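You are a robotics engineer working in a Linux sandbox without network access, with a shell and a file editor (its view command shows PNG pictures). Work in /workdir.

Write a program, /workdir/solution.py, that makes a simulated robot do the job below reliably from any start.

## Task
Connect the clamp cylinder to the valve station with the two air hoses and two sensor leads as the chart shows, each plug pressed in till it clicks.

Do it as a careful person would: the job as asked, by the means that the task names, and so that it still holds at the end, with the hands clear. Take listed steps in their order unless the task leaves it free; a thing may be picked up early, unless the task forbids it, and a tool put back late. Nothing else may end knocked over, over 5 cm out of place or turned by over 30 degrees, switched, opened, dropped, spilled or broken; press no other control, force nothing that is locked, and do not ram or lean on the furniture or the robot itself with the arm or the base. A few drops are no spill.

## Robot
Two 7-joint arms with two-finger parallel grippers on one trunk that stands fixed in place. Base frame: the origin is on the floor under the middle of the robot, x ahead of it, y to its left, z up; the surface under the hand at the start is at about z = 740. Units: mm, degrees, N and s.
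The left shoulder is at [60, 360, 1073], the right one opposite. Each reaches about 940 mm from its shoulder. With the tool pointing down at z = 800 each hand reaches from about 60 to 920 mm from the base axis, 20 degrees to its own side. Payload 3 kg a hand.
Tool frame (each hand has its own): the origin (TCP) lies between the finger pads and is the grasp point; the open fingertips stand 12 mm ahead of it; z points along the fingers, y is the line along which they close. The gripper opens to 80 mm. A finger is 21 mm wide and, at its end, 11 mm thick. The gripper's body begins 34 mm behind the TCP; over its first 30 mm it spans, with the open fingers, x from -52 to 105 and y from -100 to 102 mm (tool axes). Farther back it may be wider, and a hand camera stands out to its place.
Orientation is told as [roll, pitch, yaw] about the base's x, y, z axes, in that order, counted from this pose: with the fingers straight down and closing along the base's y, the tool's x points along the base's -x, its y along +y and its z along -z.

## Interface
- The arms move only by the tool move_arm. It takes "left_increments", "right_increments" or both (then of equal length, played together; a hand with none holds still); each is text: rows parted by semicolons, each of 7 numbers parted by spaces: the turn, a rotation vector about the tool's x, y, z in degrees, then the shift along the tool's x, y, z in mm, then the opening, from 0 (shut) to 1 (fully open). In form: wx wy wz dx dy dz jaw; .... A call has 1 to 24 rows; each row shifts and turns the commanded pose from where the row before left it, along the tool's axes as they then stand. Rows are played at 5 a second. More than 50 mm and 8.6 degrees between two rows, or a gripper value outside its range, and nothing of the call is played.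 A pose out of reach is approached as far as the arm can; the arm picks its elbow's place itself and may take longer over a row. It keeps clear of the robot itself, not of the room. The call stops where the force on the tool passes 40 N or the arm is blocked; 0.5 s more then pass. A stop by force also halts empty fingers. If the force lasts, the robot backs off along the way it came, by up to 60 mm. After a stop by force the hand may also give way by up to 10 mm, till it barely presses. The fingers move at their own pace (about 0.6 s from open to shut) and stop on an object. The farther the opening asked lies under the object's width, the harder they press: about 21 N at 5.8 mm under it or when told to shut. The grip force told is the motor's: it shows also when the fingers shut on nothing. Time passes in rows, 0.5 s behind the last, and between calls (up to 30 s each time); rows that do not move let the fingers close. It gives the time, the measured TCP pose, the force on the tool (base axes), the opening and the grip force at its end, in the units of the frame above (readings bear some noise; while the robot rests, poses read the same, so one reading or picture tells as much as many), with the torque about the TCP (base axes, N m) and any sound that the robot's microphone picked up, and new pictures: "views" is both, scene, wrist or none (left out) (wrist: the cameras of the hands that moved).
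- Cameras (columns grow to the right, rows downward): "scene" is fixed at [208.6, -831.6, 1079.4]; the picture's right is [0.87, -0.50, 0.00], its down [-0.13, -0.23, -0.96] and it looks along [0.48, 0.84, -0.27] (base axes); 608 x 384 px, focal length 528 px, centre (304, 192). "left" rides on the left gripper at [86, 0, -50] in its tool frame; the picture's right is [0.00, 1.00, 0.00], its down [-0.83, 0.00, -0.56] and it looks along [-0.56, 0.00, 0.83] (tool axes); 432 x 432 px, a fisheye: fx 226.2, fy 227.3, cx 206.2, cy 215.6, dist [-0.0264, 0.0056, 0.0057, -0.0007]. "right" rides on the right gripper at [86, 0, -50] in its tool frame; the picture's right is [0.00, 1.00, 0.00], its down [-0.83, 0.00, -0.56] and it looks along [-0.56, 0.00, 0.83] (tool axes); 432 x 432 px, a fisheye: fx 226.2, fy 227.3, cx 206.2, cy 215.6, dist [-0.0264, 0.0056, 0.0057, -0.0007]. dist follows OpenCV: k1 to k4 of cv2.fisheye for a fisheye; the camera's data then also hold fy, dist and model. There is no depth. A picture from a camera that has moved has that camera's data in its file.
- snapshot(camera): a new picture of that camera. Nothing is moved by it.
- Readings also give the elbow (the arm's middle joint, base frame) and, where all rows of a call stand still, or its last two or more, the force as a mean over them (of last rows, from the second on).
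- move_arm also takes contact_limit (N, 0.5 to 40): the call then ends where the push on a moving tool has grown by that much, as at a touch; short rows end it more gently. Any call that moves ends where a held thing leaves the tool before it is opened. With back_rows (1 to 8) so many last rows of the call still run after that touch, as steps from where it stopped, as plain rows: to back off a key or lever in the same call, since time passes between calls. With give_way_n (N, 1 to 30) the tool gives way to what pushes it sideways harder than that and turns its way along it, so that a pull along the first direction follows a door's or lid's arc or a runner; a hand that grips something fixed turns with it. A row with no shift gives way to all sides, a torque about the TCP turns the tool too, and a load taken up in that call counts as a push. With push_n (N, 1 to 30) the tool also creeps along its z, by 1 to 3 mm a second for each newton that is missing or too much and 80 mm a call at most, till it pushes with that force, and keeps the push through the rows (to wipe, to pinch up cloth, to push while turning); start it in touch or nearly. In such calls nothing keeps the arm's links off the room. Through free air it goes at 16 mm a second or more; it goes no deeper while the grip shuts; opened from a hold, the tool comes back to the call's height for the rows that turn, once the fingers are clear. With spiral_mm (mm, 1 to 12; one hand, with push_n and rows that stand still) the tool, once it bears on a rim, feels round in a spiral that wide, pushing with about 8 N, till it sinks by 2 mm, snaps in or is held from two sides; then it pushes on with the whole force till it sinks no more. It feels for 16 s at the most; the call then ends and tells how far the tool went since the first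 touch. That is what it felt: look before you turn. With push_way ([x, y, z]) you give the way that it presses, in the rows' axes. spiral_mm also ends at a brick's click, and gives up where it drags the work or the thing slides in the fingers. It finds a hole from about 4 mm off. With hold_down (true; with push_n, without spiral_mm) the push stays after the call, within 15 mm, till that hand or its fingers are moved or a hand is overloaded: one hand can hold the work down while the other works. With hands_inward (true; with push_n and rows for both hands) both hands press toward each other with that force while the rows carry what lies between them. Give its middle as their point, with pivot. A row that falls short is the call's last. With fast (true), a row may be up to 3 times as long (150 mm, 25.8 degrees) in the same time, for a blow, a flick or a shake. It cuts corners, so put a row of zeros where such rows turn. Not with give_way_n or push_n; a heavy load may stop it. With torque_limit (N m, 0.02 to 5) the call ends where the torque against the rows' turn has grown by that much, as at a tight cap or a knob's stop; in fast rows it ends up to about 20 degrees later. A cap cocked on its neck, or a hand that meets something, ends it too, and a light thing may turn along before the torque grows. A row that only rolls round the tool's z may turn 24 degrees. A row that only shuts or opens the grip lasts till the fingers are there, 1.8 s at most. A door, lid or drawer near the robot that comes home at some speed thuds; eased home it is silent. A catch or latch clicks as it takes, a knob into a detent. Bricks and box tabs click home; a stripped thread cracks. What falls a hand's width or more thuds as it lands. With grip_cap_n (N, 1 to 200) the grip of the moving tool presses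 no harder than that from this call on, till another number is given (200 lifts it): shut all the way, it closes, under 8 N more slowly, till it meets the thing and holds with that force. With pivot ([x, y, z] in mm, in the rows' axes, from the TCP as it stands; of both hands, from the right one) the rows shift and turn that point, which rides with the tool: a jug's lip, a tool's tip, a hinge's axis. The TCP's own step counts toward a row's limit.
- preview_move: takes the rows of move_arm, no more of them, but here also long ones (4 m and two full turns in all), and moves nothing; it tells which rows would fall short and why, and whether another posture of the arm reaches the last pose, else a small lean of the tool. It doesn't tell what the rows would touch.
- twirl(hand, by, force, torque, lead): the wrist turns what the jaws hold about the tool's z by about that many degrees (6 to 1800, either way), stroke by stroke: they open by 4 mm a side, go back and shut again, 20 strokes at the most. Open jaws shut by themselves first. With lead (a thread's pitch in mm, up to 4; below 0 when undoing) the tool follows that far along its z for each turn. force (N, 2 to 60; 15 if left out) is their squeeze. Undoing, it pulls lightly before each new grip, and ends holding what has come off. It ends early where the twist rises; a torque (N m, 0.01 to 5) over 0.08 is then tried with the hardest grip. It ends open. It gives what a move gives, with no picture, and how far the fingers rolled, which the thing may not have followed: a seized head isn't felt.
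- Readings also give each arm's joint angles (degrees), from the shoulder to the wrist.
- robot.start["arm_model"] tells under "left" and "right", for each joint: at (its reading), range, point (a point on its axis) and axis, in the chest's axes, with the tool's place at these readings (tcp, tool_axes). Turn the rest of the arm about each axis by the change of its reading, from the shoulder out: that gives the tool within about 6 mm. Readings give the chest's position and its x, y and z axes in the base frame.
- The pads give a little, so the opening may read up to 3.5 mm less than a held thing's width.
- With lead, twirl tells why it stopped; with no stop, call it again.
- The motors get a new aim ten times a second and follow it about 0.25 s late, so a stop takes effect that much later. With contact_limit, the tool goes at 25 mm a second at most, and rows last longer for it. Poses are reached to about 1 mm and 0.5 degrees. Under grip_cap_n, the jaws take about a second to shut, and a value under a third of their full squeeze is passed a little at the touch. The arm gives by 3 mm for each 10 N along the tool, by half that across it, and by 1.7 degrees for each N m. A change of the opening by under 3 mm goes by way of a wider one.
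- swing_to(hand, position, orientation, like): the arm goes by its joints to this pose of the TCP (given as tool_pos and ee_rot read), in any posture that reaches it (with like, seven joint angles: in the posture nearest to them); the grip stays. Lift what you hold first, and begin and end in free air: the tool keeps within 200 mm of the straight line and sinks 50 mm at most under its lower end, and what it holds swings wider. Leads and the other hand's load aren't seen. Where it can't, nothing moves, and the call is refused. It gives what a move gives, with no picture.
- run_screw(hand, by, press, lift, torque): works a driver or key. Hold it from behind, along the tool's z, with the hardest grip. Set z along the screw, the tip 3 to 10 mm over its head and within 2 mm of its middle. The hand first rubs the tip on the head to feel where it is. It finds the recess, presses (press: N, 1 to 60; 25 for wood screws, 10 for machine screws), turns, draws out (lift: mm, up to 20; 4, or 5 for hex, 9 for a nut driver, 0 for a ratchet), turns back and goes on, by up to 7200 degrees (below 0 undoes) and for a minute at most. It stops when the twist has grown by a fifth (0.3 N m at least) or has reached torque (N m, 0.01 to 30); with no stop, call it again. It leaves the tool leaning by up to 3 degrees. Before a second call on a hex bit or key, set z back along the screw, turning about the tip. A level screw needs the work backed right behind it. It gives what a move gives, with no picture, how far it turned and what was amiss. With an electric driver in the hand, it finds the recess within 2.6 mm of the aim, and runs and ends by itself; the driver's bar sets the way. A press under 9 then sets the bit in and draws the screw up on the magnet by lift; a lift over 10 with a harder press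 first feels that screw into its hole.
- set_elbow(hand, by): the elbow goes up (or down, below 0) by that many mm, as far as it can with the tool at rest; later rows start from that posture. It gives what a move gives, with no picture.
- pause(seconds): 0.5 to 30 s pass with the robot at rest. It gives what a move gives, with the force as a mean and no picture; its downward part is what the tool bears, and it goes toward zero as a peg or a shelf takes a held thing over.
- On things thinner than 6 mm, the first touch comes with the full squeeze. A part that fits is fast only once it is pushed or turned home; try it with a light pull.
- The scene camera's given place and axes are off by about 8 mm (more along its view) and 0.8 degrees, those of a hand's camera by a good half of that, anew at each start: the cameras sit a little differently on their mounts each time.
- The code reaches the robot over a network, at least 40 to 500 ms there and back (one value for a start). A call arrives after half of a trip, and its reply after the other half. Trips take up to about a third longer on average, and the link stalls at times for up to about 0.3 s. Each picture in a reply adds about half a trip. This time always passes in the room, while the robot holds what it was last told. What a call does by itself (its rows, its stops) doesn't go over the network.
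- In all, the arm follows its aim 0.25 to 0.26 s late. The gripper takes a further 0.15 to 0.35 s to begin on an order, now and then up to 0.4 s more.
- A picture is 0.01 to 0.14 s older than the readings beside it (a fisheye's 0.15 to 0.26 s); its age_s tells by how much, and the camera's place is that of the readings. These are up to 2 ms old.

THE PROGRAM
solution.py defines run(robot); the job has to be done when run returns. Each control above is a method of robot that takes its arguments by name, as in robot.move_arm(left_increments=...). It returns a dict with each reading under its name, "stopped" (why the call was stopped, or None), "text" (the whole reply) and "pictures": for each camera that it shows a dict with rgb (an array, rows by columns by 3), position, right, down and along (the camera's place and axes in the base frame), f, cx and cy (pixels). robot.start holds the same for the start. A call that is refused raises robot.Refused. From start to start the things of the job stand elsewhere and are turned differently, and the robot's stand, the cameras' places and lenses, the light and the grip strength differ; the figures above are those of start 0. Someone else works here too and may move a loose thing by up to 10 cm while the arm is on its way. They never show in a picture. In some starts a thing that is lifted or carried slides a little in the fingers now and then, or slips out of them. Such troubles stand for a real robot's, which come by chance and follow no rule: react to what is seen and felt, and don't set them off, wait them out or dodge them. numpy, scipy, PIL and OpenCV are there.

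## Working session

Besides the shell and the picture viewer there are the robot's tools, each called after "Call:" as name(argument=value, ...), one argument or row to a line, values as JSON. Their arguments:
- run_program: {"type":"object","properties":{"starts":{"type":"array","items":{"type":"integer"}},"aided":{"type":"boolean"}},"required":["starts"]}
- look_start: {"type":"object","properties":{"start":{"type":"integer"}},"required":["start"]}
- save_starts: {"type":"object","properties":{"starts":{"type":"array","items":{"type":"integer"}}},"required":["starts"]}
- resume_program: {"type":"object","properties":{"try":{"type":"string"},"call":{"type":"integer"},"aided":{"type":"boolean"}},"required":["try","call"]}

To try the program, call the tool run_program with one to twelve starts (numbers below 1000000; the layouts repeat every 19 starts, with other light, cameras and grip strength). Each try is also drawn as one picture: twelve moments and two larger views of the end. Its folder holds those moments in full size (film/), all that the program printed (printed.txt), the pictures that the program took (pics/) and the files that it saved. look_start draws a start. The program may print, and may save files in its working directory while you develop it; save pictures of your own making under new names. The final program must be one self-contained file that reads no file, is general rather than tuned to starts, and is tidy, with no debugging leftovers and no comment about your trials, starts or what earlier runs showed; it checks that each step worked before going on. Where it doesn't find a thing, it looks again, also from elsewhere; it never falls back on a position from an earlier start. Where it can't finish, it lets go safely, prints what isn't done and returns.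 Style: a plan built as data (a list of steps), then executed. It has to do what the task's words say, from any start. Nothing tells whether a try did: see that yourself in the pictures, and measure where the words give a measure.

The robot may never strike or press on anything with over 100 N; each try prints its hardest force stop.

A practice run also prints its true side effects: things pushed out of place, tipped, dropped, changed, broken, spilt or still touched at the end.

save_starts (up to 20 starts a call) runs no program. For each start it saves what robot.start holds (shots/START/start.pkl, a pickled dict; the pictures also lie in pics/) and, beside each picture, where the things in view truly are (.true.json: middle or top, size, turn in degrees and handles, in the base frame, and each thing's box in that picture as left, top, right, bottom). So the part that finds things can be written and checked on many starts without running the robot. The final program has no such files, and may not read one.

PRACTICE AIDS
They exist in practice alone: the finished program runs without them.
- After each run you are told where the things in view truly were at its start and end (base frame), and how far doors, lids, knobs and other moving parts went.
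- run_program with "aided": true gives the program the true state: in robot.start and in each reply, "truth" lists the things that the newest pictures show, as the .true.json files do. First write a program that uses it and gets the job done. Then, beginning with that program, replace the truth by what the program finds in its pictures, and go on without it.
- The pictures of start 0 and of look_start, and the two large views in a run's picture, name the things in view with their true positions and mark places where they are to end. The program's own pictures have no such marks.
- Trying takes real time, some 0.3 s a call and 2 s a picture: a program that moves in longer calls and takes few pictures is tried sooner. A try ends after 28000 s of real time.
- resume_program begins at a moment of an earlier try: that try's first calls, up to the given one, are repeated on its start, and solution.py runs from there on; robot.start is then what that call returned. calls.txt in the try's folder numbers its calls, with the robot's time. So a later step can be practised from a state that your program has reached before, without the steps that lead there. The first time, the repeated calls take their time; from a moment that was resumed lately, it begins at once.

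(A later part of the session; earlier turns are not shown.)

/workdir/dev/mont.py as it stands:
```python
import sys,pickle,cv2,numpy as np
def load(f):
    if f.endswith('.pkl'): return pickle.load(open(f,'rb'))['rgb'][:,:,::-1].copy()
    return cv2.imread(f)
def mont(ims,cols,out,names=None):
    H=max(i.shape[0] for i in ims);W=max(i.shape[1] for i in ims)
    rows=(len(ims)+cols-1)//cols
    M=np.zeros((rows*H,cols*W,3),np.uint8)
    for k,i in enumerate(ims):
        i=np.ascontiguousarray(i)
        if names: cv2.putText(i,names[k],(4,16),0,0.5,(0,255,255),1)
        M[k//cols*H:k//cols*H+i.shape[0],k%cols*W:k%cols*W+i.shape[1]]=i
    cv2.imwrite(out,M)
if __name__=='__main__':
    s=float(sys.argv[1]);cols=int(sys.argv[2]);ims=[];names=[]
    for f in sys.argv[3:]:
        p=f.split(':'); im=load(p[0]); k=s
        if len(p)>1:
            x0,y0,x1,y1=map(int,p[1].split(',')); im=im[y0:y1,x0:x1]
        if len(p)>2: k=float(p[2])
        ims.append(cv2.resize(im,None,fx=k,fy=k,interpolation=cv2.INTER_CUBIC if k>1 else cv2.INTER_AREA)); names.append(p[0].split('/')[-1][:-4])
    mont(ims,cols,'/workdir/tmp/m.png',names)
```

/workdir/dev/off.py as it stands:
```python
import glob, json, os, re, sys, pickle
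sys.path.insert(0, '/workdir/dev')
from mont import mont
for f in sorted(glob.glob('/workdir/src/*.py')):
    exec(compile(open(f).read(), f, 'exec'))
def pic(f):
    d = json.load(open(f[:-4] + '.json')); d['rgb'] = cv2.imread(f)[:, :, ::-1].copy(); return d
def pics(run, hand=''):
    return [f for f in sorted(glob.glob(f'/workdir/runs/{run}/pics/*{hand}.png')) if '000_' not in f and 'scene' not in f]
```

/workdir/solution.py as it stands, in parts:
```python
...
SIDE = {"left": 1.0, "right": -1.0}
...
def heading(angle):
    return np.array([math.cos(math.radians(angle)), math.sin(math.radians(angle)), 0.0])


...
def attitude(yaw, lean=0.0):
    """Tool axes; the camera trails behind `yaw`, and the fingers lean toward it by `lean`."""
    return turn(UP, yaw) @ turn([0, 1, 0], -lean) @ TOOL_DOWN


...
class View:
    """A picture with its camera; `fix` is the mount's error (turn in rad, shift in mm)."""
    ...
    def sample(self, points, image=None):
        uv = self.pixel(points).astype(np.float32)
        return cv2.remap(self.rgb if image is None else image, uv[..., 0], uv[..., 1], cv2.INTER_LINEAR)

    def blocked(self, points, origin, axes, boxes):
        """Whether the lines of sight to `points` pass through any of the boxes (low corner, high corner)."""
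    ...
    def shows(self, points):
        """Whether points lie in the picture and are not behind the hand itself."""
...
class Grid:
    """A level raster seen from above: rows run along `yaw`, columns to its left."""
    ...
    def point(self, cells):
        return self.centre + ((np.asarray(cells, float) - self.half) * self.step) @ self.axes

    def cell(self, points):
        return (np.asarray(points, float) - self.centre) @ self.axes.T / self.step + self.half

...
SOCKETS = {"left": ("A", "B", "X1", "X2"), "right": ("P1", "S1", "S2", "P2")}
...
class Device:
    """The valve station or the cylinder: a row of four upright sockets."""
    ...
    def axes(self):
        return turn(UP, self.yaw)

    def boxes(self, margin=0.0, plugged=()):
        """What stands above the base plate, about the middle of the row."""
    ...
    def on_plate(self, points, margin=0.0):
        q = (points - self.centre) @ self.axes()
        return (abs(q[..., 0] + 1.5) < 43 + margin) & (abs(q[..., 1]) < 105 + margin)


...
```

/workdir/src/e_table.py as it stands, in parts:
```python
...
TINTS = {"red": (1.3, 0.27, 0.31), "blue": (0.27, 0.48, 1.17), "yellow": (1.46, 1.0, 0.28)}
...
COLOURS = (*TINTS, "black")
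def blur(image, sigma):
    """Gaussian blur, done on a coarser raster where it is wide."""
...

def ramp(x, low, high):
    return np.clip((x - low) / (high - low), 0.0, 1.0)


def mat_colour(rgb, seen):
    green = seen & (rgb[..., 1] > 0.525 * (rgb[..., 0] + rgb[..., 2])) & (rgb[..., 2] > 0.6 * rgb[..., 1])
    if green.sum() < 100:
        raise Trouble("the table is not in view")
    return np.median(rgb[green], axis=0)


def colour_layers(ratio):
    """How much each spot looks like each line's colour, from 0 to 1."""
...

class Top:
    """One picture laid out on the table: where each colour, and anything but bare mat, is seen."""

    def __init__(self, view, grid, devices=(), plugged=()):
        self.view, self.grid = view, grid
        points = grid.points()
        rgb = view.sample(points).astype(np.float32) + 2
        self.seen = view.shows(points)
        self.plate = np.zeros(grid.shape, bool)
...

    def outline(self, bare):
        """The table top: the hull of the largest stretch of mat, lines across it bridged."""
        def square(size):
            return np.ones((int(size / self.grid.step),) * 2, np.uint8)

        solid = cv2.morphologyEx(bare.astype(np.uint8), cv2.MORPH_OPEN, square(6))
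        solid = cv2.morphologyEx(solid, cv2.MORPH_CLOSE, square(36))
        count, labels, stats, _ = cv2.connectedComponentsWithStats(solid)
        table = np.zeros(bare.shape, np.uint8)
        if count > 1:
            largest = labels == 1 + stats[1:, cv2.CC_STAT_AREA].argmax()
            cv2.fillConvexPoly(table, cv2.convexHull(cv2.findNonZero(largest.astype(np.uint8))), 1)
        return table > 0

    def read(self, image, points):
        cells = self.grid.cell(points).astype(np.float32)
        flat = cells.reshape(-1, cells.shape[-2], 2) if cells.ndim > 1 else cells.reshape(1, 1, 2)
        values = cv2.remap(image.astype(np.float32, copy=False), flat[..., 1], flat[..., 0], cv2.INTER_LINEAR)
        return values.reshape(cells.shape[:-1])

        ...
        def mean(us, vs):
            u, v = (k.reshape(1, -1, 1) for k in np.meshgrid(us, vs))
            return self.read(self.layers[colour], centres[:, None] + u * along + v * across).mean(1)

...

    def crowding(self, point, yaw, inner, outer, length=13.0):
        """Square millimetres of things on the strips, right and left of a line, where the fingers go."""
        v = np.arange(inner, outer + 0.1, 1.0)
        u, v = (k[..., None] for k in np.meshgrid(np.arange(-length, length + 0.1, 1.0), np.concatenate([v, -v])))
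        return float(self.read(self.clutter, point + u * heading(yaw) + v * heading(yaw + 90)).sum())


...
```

Call:
run_program(
  starts=[0],
)

```text
start 0: the program crashed; ended at 364 s after 182 calls; force stops 1, the hardest at 40 N; side effects: none; picture: runs/007_start0/film.png
truly, at the start (base frame, mm): air hose middle [644.0, -157.0, 743.0]; hose plug middle [687.0, 101.0, 747.0], turned -26.0 degrees; hose plug middle [601.0, -416.0, 747.0], turned -168.0 degrees; air hose middle [707.0, -113.0, 743.0]; hose plug middle [717.0, 199.0, 747.0], turned -10.0 degrees; hose plug middle [697.0, -424.0, 747.0], turned -12.0 degrees; sensor lead middle [544.0, -46.0, 743.0]; sensor plug middle [498.0, 203.0, 747.0], turned 175.0 degrees; sensor plug middle [608.0, -296.0, 747.0], turned 4.0 degrees; sensor lead middle [562.0, -75.0, 744.0]; sensor plug middle [564.0, 135.0, 747.0], turned -179.0 degrees; sensor plug middle [551.0, -285.0, 747.0], turned -4.0 degrees
truly, at the end (base frame, mm): air hose middle [763.0, -102.0, 830.0]; hose plug middle [765.0, 75.0, 801.0], turned 5.0 degrees; hose plug middle [654.0, -299.0, 749.0], turned 139.0 degrees; air hose middle [772.0, -141.0, 814.0]; hose plug middle [765.0, 25.0, 801.0], turned -1.0 degrees; hose plug middle [695.0, -392.0, 747.0], turned 176.0 degrees; sensor lead middle [784.0, -184.0, 820.0]; sensor plug middle [765.0, -25.0, 804.0], turned -49.0 degrees; sensor plug middle [765.0, -305.0, 803.0], turned -134.0 degrees; sensor lead middle [713.0, -202.0, 772.0]; sensor plug middle [666.0, -45.0, 748.0], turned 43.0 degrees; sensor plug middle [598.0, -260.0, 749.0], turned 69.0 degrees; connection chart middle [972.0, -113.0, 873.0], turned -83.0 degrees
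Traceback (most recent call last):
  File "solution.py", line 557, in run
    j.connect('left', col, l); j.connect('right', col, r)
    ~~~~~~~~~^^^^^^^^^^^^^^^^
  File "solution.py", line 539, in connect
    plug = s.find(h, col); off, ax = s.grasp(h, plug, 45)
                                     ~~~~~~~^^^^^^^^^^^^^
  File "solution.py", line 525, in grasp
    plug = s.refine(h, plug); s.att[h] = att(plug); R = attitude(*s.att[h])
  File "solution.py", line 520, in refine
    return ps[0]
           ~~^^^
IndexError: list index out of range
```

```bash
cd /workdir; cat runs/007_start0/log.txt | sed 's/array//g; s/np.float64//g' | cut -c1-200
```

```text
view [-0.2  0.7 -1.6]
view [0.3 0.9 0.7]
view [-1.1  0.7 -0.5]
view [ 0.4 -0.8  0.3]
left True [ 7.650e+02 -6.000e-01  7.901e+02] 0.1 14 0.3 [6.8 4.7 3.9 1.  1.4 4.4 2.4]
view [ 0.3 -1.4  0.5]
view [1.1 0.9 0.8]
view [0.  0.5 0.2]
view [ 0.3 -0.2  0.3]
right True [ 764.3 -279.4  790.5] 0.1 14 0.1 [6.1 4.3 3.5 1.1 1.6 4.  2.2]
found [(([686.,  99., 747.]), 80, 0.92)]
close [(([685.49694894,  95.6       , 747.        ]), 80, 0.81, 0)]
touch [ 1.  -0.3  9.8] [-1.8, 0.8, -0.1]
grip 13.2 20.5 [ 1.2 -0.3 10.1]
===== blue B
found [(([717., 197., 747.]), 88, 0.94)]
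close [(([716.99694894, 197.25      , 747.        ]), 88, 1.11, 0)]
touch [0.2 0.  8.9] [0.3, 0.0, 1.4]
grip 13.6 21.2 [0.2 0.1 8.9]
over 13.4 [0.7, -0.1, 0.5]
near [-0.6  1.2 20.1]
contact [0.2 0.4 9.3] [-0.4, 0.0, -0.8] None
push [-0.1  0.6 -0.8] [0.0, -46.0, 0.1] [-0.7, 0.93, 7.11] snap stopped in row 5 (left hand): it sank and bears again, or is held from
pull [0. 0. 0.] [-0.3, 1.0, -0.1] None True
===== blue P2
found [(([ 692., -390.,  747.]), -90, 0.95)]
close [(([ 692.15987691, -387.75      ,  747.        ]), -96, 1.12, 0)]
touch [ 0.6  2.1 38.9] [-0.6, 2.4, 0.1]
grip 0.0 16.4 [ 0.2  1.6 39.2]
over 0.0 [0.2, -0.1, 0.2]
near [ 1.5  0.5 18.5]
contact [-0.3  0.5 -1.7] [-0.3, 0.0, 0.1] None
push [  1.4  -0.6 -45. ] [-0.3, -36.9, 0.4] [1.25, -0.27, 6.52] None stopped in row 5 (right hand): it sank and bears again, or is held fro
pull [0.2 0.3 2.2] [-0.4, 0.2, 0.0] None False
===== red A
found [(([636., 118., 747.]), 78, 0.92)]
close [(([636.49694894, 118.1       , 747.        ]), 80, 1.04, 0)]
touch [-0.  -0.6  8.9] [0.2, 0.2, 1.5]
grip 13.1 21.8 [-0.  -0.7  9. ]
over 13.1 [0.1, -0.6, -1.3]
near [-0.1  0.1 20.5]
contact [ 0.7 -0.7 11.6] [0.1, 1.1, 0.7] None
push [ 0.6  0.1 -0.4] [0.4, -46.4, -0.3] [-0.86, 0.94, 8.07] snap stopped in row 5 (left hand): it sank and bears again, or is held from
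pull [0.  0.1 0. ] [-1.0, -0.3, -0.9] None True
===== red P1
found [(([ 666., -281.,  747.]), -138, 0.96)]
close [(([ 663.65987691, -281.25      ,  747.        ]), -136, 1.1, 0)]
touch [ 2.3 -1.3 31.2] [-1.8, 0.6, 3.3]
grip 0.0 16.0 [ 2.2 -1.2 31.3]
over 0.0 [0.5, -0.3, 0.0]
near [-0.7 -0.2 20.2]
contact [ 1.4 -0.1 -2. ] [-0.5, 0.2, 0.4] None
push [ -9.    0.4 -28.9] [2.2, -48.1, -1.3] [-3.35, -0.32, 9.25] None stopped in row 5 (right hand): it sank and bears again, or is held fro
pull [ 0.2 -0.2  2.8] [-1.5, -0.2, -0.2] None False
===== yellow X1
found [(([497., 203., 747.]), 84, 1.0)]
close [(([497.64694894, 202.25      , 747.        ]), 86, 1.12, 0)]
touch [0.4 1.3 9. ] [0.3, -0.1, 0.5]
grip 13.2 21.3 [-0.   0.4  9. ]
over 13.2 [-0.1, -0.4, -0.2]
near [ 0.1 -1.3 19. ]
contact [ 1.  -0.7  8.8] [0.5, -0.7, -0.6] None
push [0.3 1.6 0.1] [-1.3, -46.5, -2.2] [-1.41, 2.4, 7.88] snap stopped in row 5 (left hand): it sank and bears again, or is held from
pull [0. 0. 0.] [-0.1, 0.8, -1.0] None True
===== yellow S2
found [(([ 603., -262.,  747.]), -65, 0.98)]
close [(([ 602.45987691, -261.1       ,  747.        ]), -66, 1.11, 0)]
touch [0.6 1.7 8.8] [-0.3, -0.5, -0.5]
grip 13.2 21.3 [0.6 1.7 9. ]
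over 13.2 [-0.5, -0.2, 0.4]
near [ 0.4  0.2 20.2]
contact [ 0.2 -0.2  9. ] [0.4, -0.1, -0.2] None
push [ 0.6 -0.6 -0.6] [0.0, -46.0, -0.3] [-0.1, -1.23, 8.69] snap stopped in row 5 (right hand): it sank and bears again, or is held fro
pull [0.1 0.  0. ] [-0.5, -1.1, -1.3] None True
===== black X2
found [(([667., -47., 747.]), 134, 0.83)]
close []
```

```bash
cd /workdir; grep -n -i -B1 -A1 "force\|stop" runs/007_start0/calls.txt | head; python3 dev/mont.py 1.5 3 $(ls runs/007_start0/pics/*scene.png | grep -v 000_ | sed 's/$/:140,110,560,380/')
```

```text
(no output)
```

View /workdir/tmp/m.png

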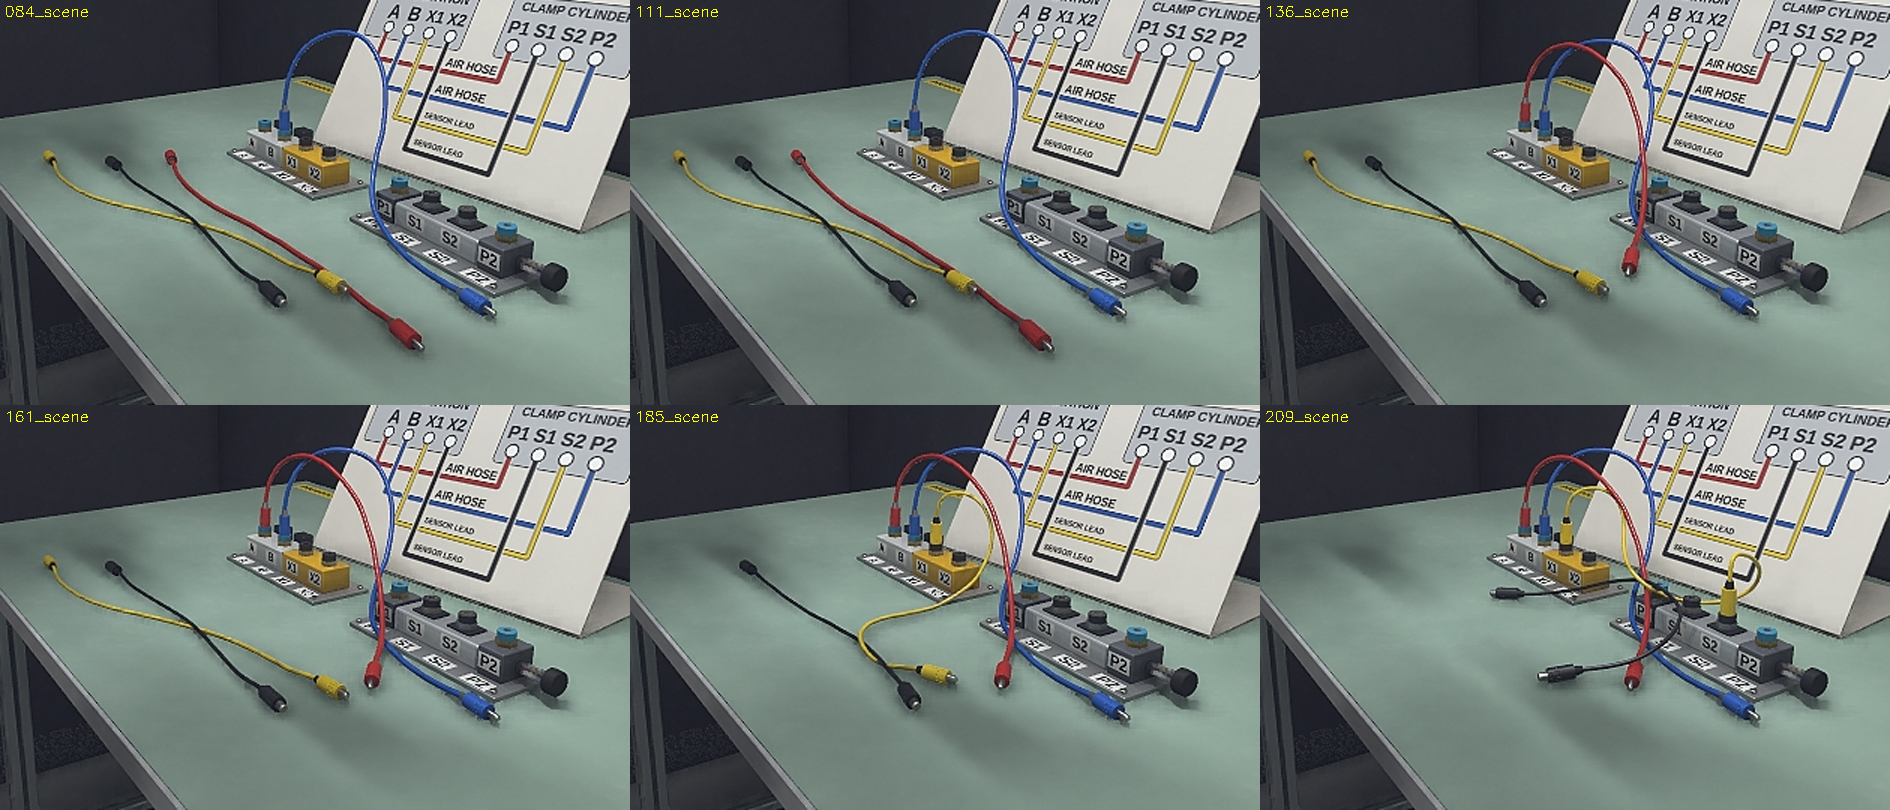

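```bash
cd /workdir
python3 - <<'EOF'
s=open('/workdir/src/e_table.py').read()
a=s.index('class Top:'); b=s.index('    def outline')
s=s[:a]+'''def against_mat(view, grid, seen, plate):
    """The picture on the grid, divided by the colour of the mat nearby, and where that mat is bare."""
    rgb = view.sample(grid.points()).astype(np.float32) + 2
    mat = mat_colour(rgb, seen)
    ratio = rgb / mat
    light = ratio.mean(-1)
    bare = seen & ~plate & (np.linalg.norm(ratio / light[..., None] - 1, axis=-1) < 0.085) & (light > 0.33)
    for _ in range(2):
        weight = bare.astype(np.float32)
        total, count = 1e-5 * mat, 1e-5
        for share, width in ((1.0, 9.0), (0.03, 40.0)):
            total = total + share * blur(rgb * weight[..., None], width / grid.step)
            count = count + share * blur(weight, width / grid.step)[..., None]
        ratio = rgb / (total / count)
        bare &= abs(ratio.mean(-1) - 1) < 0.2
    return ratio, bare


class Top:
    """Pictures laid out on the table: where each colour, and anything but bare mat, is seen."""

    def __init__(self, views, grid, devices, plugged):
        self.grid = grid
        points = grid.points()
        plate = np.any([device.on_plate(points, 1.0) for device in devices], axis=0)
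        nearest = np.full(grid.shape, np.inf)
        ratio, bare = np.ones((*grid.shape, 3), np.float32), np.zeros(grid.shape, bool)
        for view in views:
            seen = view.shows(points)
            for device in devices:
                seen &= ~view.blocked(points, device.centre, device.axes(), device.boxes(2.5, plugged))
            distance = np.linalg.norm(points - view.centre, axis=-1)
            better = seen & (distance < nearest)
            own_ratio, own_bare = against_mat(view, grid, seen, plate)
            ratio[better], bare[better], nearest[better] = own_ratio[better], own_bare[better], distance[better]
        self.table = self.outline(bare)
        self.seen = self.table & np.isfinite(nearest)
        layers = colour_layers(ratio)
        gloss = disc(2.5 / grid.step)
        layers["black"] = cv2.morphologyEx(layers["black"], cv2.MORPH_CLOSE, gloss) * (1 - sum(layers[c] for c in TINTS))
        self.layers = {name: (np.maximum(layer, 0) * self.seen).astype(np.float32) for name, layer in layers.items()}
        foreign = np.linalg.norm(ratio / ratio.mean(-1, keepdims=True) - 1, axis=-1) > 0.2
        self.clutter = ((sum(self.layers.values()) > 0.45) | (foreign & ~plate) | ~self.seen).astype(np.float32)
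        self.ratio = ratio

'''+s[b:]
s=s.replace('''def ramp(''','''def disc(radius):
    return cv2.getStructuringElement(cv2.MORPH_ELLIPSE, (2 * int(radius) + 1,) * 2)


def ramp(''')
s=s.replace('''    def crowding(''','''    def mask(self, colour, plugs=(), level=0.35):
        """Where a line is seen, without specks; its plugs are joined to it across their collars."""
        mask = (self.layers[colour] > level).astype(np.uint8)
        for plug in plugs:
            ends = self.grid.cell([plug.centre - heading(plug.yaw) * s for s in (0, 26)]).round().astype(int)
            cv2.line(mask, tuple(ends[0, ::-1].tolist()), tuple(ends[1, ::-1].tolist()), 1, round(4 / self.grid.step))
        _, labels, stats, _ = cv2.connectedComponentsWithStats(mask)
        return mask * (stats[:, cv2.CC_STAT_AREA] * self.grid.step ** 2 > 45)[labels]

    def meetings(self, a, b):
        """The places where two lines cross or touch."""
        near = [cv2.dilate(self.mask(c), disc(3.5 / self.grid.step)) for c in (a, b)]
        both = cv2.dilate(near[0] & near[1], disc(15 / self.grid.step))
        _, _, _, middles = cv2.connectedComponentsWithStats(both)
        return [self.grid.point(m[::-1]) for m in middles[1:]]

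    def cut_by(self, colour, other, plugs):
        """Whether the other line parts this one in two, as it does where it lies across it."""
        count, labels = cv2.connectedComponents(self.mask(colour, [p for p in plugs if p.colour == colour]))
        rest = [c for c in COLOURS if c not in (colour, other, "black")]
        for c in rest:
            bridge = cv2.dilate(self.mask(c), disc(2.5 / self.grid.step)) > 0
            joined = cv2.connectedComponents(((labels > 0) | bridge).astype(np.uint8))[1]
            labels = np.where(labels > 0, joined, 0)
        close = cv2.dilate(self.mask(other), disc(4 / self.grid.step)) > 0
        return len(np.unique(labels[close & (labels > 0)])) > 1

    def crowding(''')
open('/workdir/src/e_table.py','w').write(s)
EOF
cat > dev/t5.py <<'EOF'
exec(open('/workdir/dev/off.py').read())
import itertools
out=[];names=[]
for st in range(19):
    s=pickle.load(open(f'/workdir/shots/{st}/start.pkl','rb'))
    row=[765,765,665,715,765,765,765,815,665,765,715,765,765,715,665,765,715,765,665][st]
    D=[Device(SOCKETS['left'],[row,900,790])]
    V=[View(s['pictures'][h]) for h in SIDE]
    top=Top(V,Grid([(300+row-50)/2,-20,744],((row-350)/2,500),1.0),D,())
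    for a,b in itertools.combinations(COLOURS,2):
        for m in top.meetings(a,b):
            v=min(V,key=lambda v:np.linalg.norm(v.centre-m))
            out.append(v.sample(Grid(m,(22,48),0.4).points())[::-1,::-1,::-1]); names.append(f'{st} {a} {b}')
mont(out,8,'/workdir/tmp/m.png',names)
EOF
python3 dev/t5.py
```

```text
(no output)
```

View /workdir/tmp/m.png

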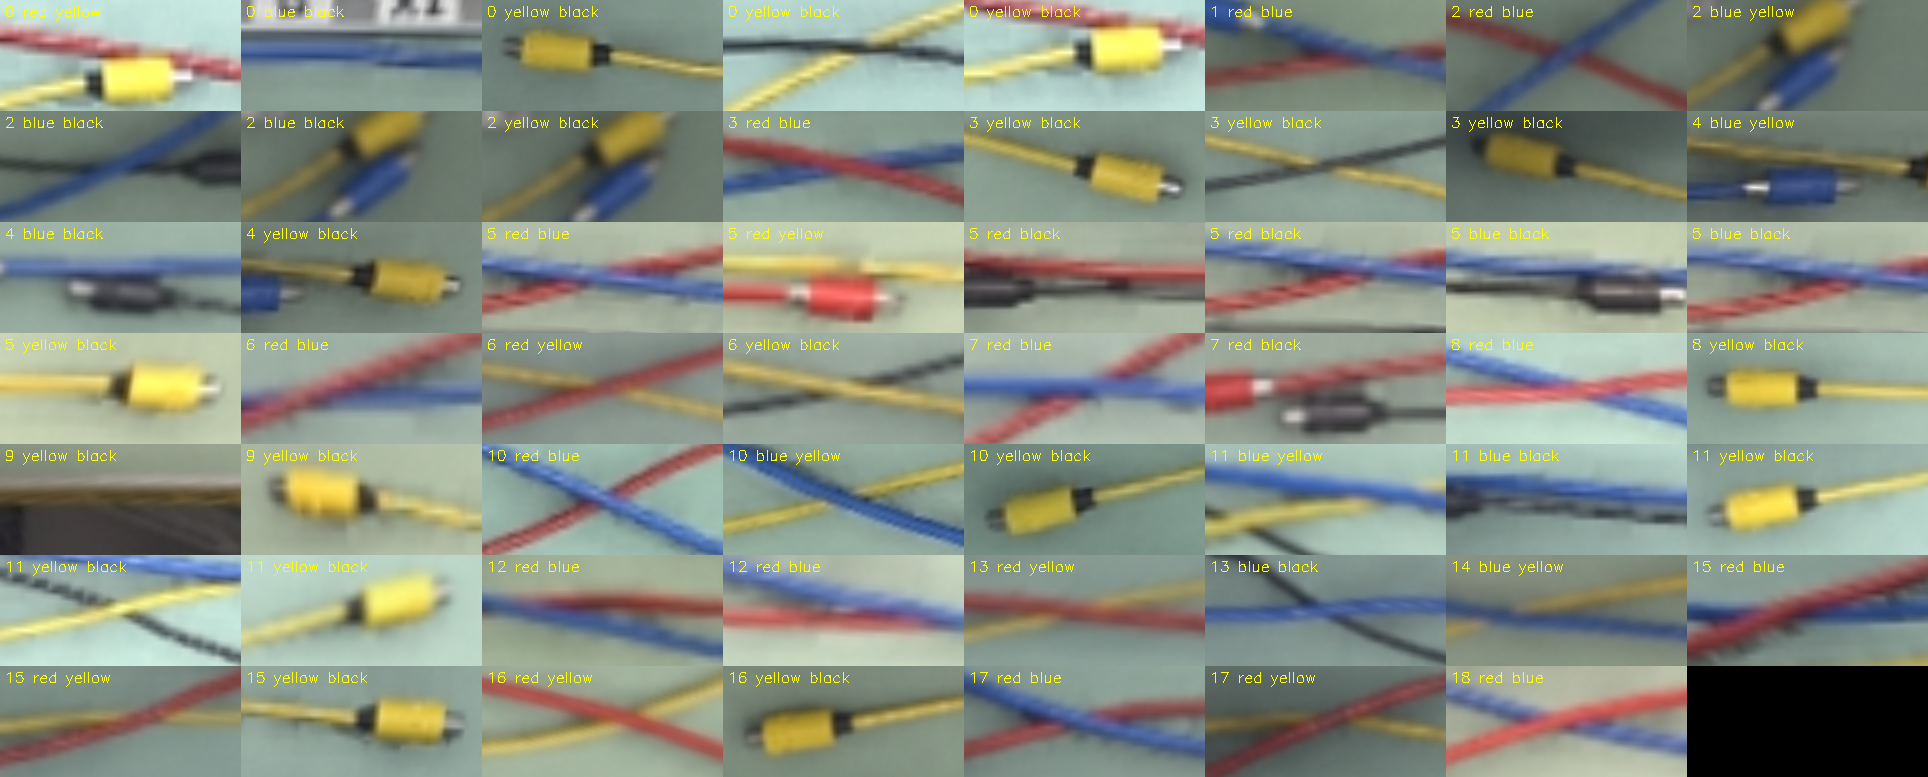

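```bash
cd /workdir && ls -la . src dev runs && cat src/a_head.py src/b_view.py src/c_arm.py
```

```text
.:
total 64
drwxr-xr-x  9 agent agent  4096 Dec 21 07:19 .
drwxr-xr-x 22 root  root   4096 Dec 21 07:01 ..
drwxr-xr-x  2 agent agent  4096 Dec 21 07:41 dev
drwxr-xr-x  2 agent agent  4096 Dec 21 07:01 pics
drwxr-xr-x 13 agent agent  4096 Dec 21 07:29 runs
drwxr-xr-x 21 agent agent  4096 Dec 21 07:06 shots
-rw-r--r--  1 agent agent 27046 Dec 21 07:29 solution.py
drwxr-xr-x  2 agent agent  4096 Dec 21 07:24 src
drwxr-xr-x  3 agent agent  4096 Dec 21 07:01 start0
drwxr-xr-x  2 agent agent  4096 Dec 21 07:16 tmp

dev:
total 76
drwxr-xr-x 2 agent agent 4096 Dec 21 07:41 .
drwxr-xr-x 9 agent agent 4096 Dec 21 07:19 ..
-rw-r--r-- 1 agent agent 2524 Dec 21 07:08 base.py
-rw-r--r-- 1 agent agent 1618 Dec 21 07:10 cam.py
-rw-r--r-- 1 agent agent 1331 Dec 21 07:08 e1.py
-rw-r--r-- 1 agent agent 1313 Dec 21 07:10 e2.py
-rw-r--r-- 1 agent agent 1828 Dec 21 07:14 e3.py
-rw-r--r-- 1 agent agent 1657 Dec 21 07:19 e4.py
-rw-r--r-- 1 agent agent 1756 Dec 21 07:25 e5.py
-rw-r--r-- 1 agent agent 5948 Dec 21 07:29 e6.py
-rw-r--r-- 1 agent agent 1039 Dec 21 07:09 mont.py
-rw-r--r-- 1 agent agent  446 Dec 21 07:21 off.py
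-rw-r--r-- 1 agent agent  525 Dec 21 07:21 t1.py
-rw-r--r-- 1 agent agent  589 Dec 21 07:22 t2.py
-rw-r--r-- 1 agent agent  846 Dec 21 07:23 t3.py
-rw-r--r-- 1 agent agent 2027 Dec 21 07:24 t4.py
-rw-r--r-- 1 agent agent  708 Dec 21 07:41 t5.py

runs:
total 52
drwxr-xr-x 13 agent agent 4096 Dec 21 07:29 .
drwxr-xr-x  9 agent agent 4096 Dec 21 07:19 ..
drwxr-xr-x  4 agent agent 4096 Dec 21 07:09 002_start0
drwxr-xr-x  4 agent agent 4096 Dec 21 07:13 003_start0
drwxr-xr-x  4 agent agent 4096 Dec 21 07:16 004_start0
drwxr-xr-x  4 agent agent 4096 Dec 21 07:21 005_start0
drwxr-xr-x  4 agent agent 4096 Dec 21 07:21 005_start14
drwxr-xr-x  4 agent agent 4096 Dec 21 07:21 005_start18
drwxr-xr-x  4 agent agent 4096 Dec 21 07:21 005_start2
drwxr-xr-x  4 agent agent 4096 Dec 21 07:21 005_start7
drwxr-xr-x  4 agent agent 4096 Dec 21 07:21 005_start9
drwxr-xr-x  4 agent agent 4096 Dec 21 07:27 006_start0
drwxr-xr-x  4 agent agent 4096 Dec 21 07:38 007_start0

src:
total 40
drwxr-xr-x 2 agent agent  4096 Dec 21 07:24 .
drwxr-xr-x 9 agent agent  4096 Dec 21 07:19 ..
-rw-r--r-- 1 agent agent  1273 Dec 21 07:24 a_head.py
-rw-r--r-- 1 agent agent  4098 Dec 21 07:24 b_view.py
-rw-r--r-- 1 agent agent  3325 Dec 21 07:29 c_arm.py
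-rw-r--r-- 1 agent agent  3868 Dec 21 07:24 d_device.py
-rw-r--r-- 1 agent agent 10861 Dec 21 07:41 e_table.py
"""Connect the clamp cylinder to the valve station as the chart shows."""
import math

import cv2
import numpy as np
from scipy.optimize import least_squares
from scipy.spatial.transform import Rotation

UP = np.array([0.0, 0.0, 1.0])
TOOL_DOWN = np.diag([-1.0, 1.0, -1.0])
SIDE = {"left": 1.0, "right": -1.0}
LENS = np.array([86.0, 0.0, -50.0])
LENS_AXES = np.array([[0.0, 1.0, 0.0], [-0.8275, 0.0, -0.5614], [-0.5614, 0.0, 0.8275]])
TABLE = 740.0
SOCKET_HEIGHT = 50.0
PITCH = 50.0


class Trouble(Exception):
    """A step did not come out as meant."""


def unit(v):
    v = np.asarray(v, float)
    return v / (np.linalg.norm(v) + 1e-12)


def heading(angle):
    return np.array([math.cos(math.radians(angle)), math.sin(math.radians(angle)), 0.0])


def angle_of(v):
    return math.degrees(math.atan2(v[1], v[0]))


def wrap(angle):
    return (angle + 180.0) % 360.0 - 180.0


def turn(axis, angle):
    return Rotation.from_rotvec(unit(axis) * math.radians(angle)).as_matrix()


def attitude(yaw, lean=0.0):
    """Tool axes; the camera trails behind `yaw`, and the fingers lean toward it by `lean`."""
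    return turn(UP, yaw) @ turn([0, 1, 0], -lean) @ TOOL_DOWN


def gap(R, Q):
    return math.degrees(np.linalg.norm(Rotation.from_matrix(R.T @ Q).as_rotvec()))


class View:
    """A picture with its camera; `fix` is the mount's error (turn in rad, shift in mm)."""

    def __init__(self, picture, fix=None, opening=80.0):
        self.picture, self.opening = picture, opening
        self.rgb = picture["rgb"]
        u, _, vt = np.linalg.svd(np.array([picture[k] for k in ("right", "down", "along")], float))
        self.axes = u @ vt
        self.centre = np.array(picture["position"], float)
        self.tool = self.axes.T @ LENS_AXES
        self.tcp = self.centre - self.tool @ LENS
        if fix is not None:
            self.centre = self.centre + fix[3:6] @ self.axes
            self.axes = Rotation.from_rotvec(fix[:3]).as_matrix() @ self.axes
        self.focal = np.array([picture["f"], picture.get("fy", picture["f"])])
        self.middle = np.array([picture["cx"], picture["cy"]])
        self.dist = picture["dist"]

    def bend(self, t):
        k, t2 = self.dist, t * t
        return 1 + t2 * (k[0] + t2 * (k[1] + t2 * (k[2] + t2 * k[3])))

    def pixel(self, points):
        q = (np.asarray(points, float) - self.centre) @ self.axes.T
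        r = np.hypot(q[..., 0], q[..., 1]) + 1e-9
        t = np.arctan2(r, q[..., 2])
        return q[..., :2] * (t * self.bend(t) / r)[..., None] * self.focal + self.middle

    def ray(self, pixels):
        q = (np.asarray(pixels, float) - self.middle) / self.focal
        r = np.hypot(q[..., 0], q[..., 1]) + 1e-9
        t = r
        for _ in range(8):
            t = r / self.bend(t)
        return np.concatenate([q * (np.sin(t) / r)[..., None], np.cos(t)[..., None]], -1) @ self.axes

    def on_level(self, pixels, z):
        d = self.ray(pixels)
        return self.centre + d * ((z - self.centre[2]) / d[..., 2])[..., None]

    def sample(self, points, image=None):
        uv = self.pixel(points).astype(np.float32)
        return cv2.remap(self.rgb if image is None else image, uv[..., 0], uv[..., 1], cv2.INTER_LINEAR)

    def blocked(self, points, origin, axes, boxes):
        """Whether the lines of sight to `points` pass through any of the boxes (low corner, high corner)."""
        start = ((self.centre - origin) @ axes).astype(np.float32)
        d = ((points - self.centre) @ axes).astype(np.float32)
        inverse = [1 / np.where(abs(d[..., k]) < 1e-6, 1e-6, d[..., k]) for k in range(3)]
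        hit = np.zeros(points.shape[:-1], bool)
        for low, high in boxes:
            enter, leave = 0.0, 1.0
            for k in range(3):
                a, b = (low[k] - start[k]) * inverse[k], (high[k] - start[k]) * inverse[k]
                enter, leave = np.maximum(enter, np.minimum(a, b)), np.minimum(leave, np.maximum(a, b))
            hit |= enter < leave
        return hit

    def shows(self, points):
        """Whether points lie in the picture and are not behind the hand itself."""
        uv = self.pixel(points)
        inside = (uv > 2).all(-1) & (uv < np.array(self.rgb.shape[1::-1]) - 3).all(-1)
        inside &= np.linalg.norm(uv - self.middle, axis=-1) < 1.02 * self.focal[0]
        boxes, w = [((-52, -110, -100), (24, 110, -31))], self.opening / 2
        for near, far, z0, z1 in ((w - 2, w + 15, -12, 14), (w + 2, w + 32, -40, -5)):
            boxes += [((-13, near, z0), (13, far, z1)), ((-13, -far, z0), (13, -near, z1))]
        return inside & ~self.blocked(points, self.tcp, self.tool, boxes)


class Grid:
    """A level raster seen from above: rows run along `yaw`, columns to its left."""

    def __init__(self, centre, half, step, yaw=0.0):
        self.centre, self.step = np.array(centre, float), step
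        self.half = np.array([int(half[0] / step), int(half[1] / step)])
        self.axes = np.array([heading(yaw), heading(yaw + 90)])
        self.shape = tuple(2 * self.half + 1)

    def point(self, cells):
        return self.centre + ((np.asarray(cells, float) - self.half) * self.step) @ self.axes

    def cell(self, points):
        return (np.asarray(points, float) - self.centre) @ self.axes.T / self.step + self.half

    def points(self):
        return self.point(np.stack(np.indices(self.shape), -1))


class Arms:
    """Moves the hands through poses given in the base frame and keeps the newest readings."""

    def __init__(self, robot):
        self.robot = robot
        self.state = dict(robot.start)
        self.opening = {hand: float(robot.start[hand + "_width"]) for hand in SIDE}
        self.fix = {hand: np.zeros(6) for hand in SIDE}

    def note(self, reply):
        self.state.update(reply)
        return reply

    def pose(self, hand):
        R = Rotation.from_euler("xyz", self.state[hand + "_ee_rot"], degrees=True).as_matrix()
        return np.array(self.state[hand + "_tool_pos"], float), R @ TOOL_DOWN

    def width(self, hand):
        return self.state[hand + "_width"]

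    def rows(self, hand, way, step, spin, ease=True):
        """Rows that lead through the poses of `way`, slowing down at both ends."""
        poses = [self.pose(hand)] + [(np.asarray(p, float), R) for p, R in way]
        legs = list(zip(poses, poses[1:]))
        marks = np.cumsum([0.0] + [max(np.linalg.norm(q - p) / step, gap(R, Q) / spin, 1e-6) for (p, R), (q, Q) in legs])
        speed = np.ones(math.ceil(marks[-1]))
        if ease:
            speed = np.concatenate([[0.4], np.ones(max(0, math.ceil(marks[-1] - 1.1))), [0.5, 0.2]])
        rows, (p0, R0) = [], poses[0]
        for s in np.cumsum(speed) / speed.sum() * marks[-1]:
            i = min(int(np.searchsorted(marks, s, "right")) - 1, len(legs) - 1)
            (p, R), (q, Q) = legs[i]
            f = (s - marks[i]) / (marks[i + 1] - marks[i])
            p1 = p + (q - p) * f
            R1 = R @ Rotation.from_rotvec(Rotation.from_matrix(R.T @ Q).as_rotvec() * f).as_matrix()
            rows.append([*Rotation.from_matrix(R0.T @ R1).as_rotvec(degrees=True), *(R0.T @ (p1 - p0))])
            p0, R0 = p1, R1
        return rows

    def text(self, hand, rows):
        jaw = min(1.0, self.opening[hand] / 80.0)
        return "; ".join(" ".join(f"{v:.4f}" for v in (*row, jaw)) for row in rows)

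    def play(self, rows, **options):
        """Play rows for one or both hands; ends early where a call is stopped."""
        count = max(len(r) for r in rows.values())
        rows = {hand: r + [[0.0] * 6] * (count - len(r)) for hand, r in rows.items()}
        size = math.ceil(count / math.ceil(count / 24))
        for i in range(0, count, size):
            parts = {hand + "_increments": self.text(hand, r[i:i + size]) for hand, r in rows.items()}
            reply = self.note(self.robot.move_arm(**parts, **options))
            if reply["stopped"]:
                break
        return reply

    def move(self, hand, *way, step=40.0, spin=8.0, opening=None, **options):
        if opening is not None:
            self.opening[hand] = opening
        return self.play({hand: self.rows(hand, way, step, spin, "contact_limit" not in options)}, **options)

    def move_both(self, ways):
        return self.play({hand: self.rows(hand, way, 40.0, 8.0) for hand, way in ways.items()})

    def jaw(self, hand, opening, **options):
        self.opening[hand] = opening
        return self.play({hand: [[0.0] * 6] * 3}, **options)

    def rest(self):
        return self.note(self.robot.pause(seconds=0.5))

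    def look(self, hand):
        return View(self.robot.snapshot(camera=hand)["pictures"][hand], self.fix[hand], self.width(hand))
```

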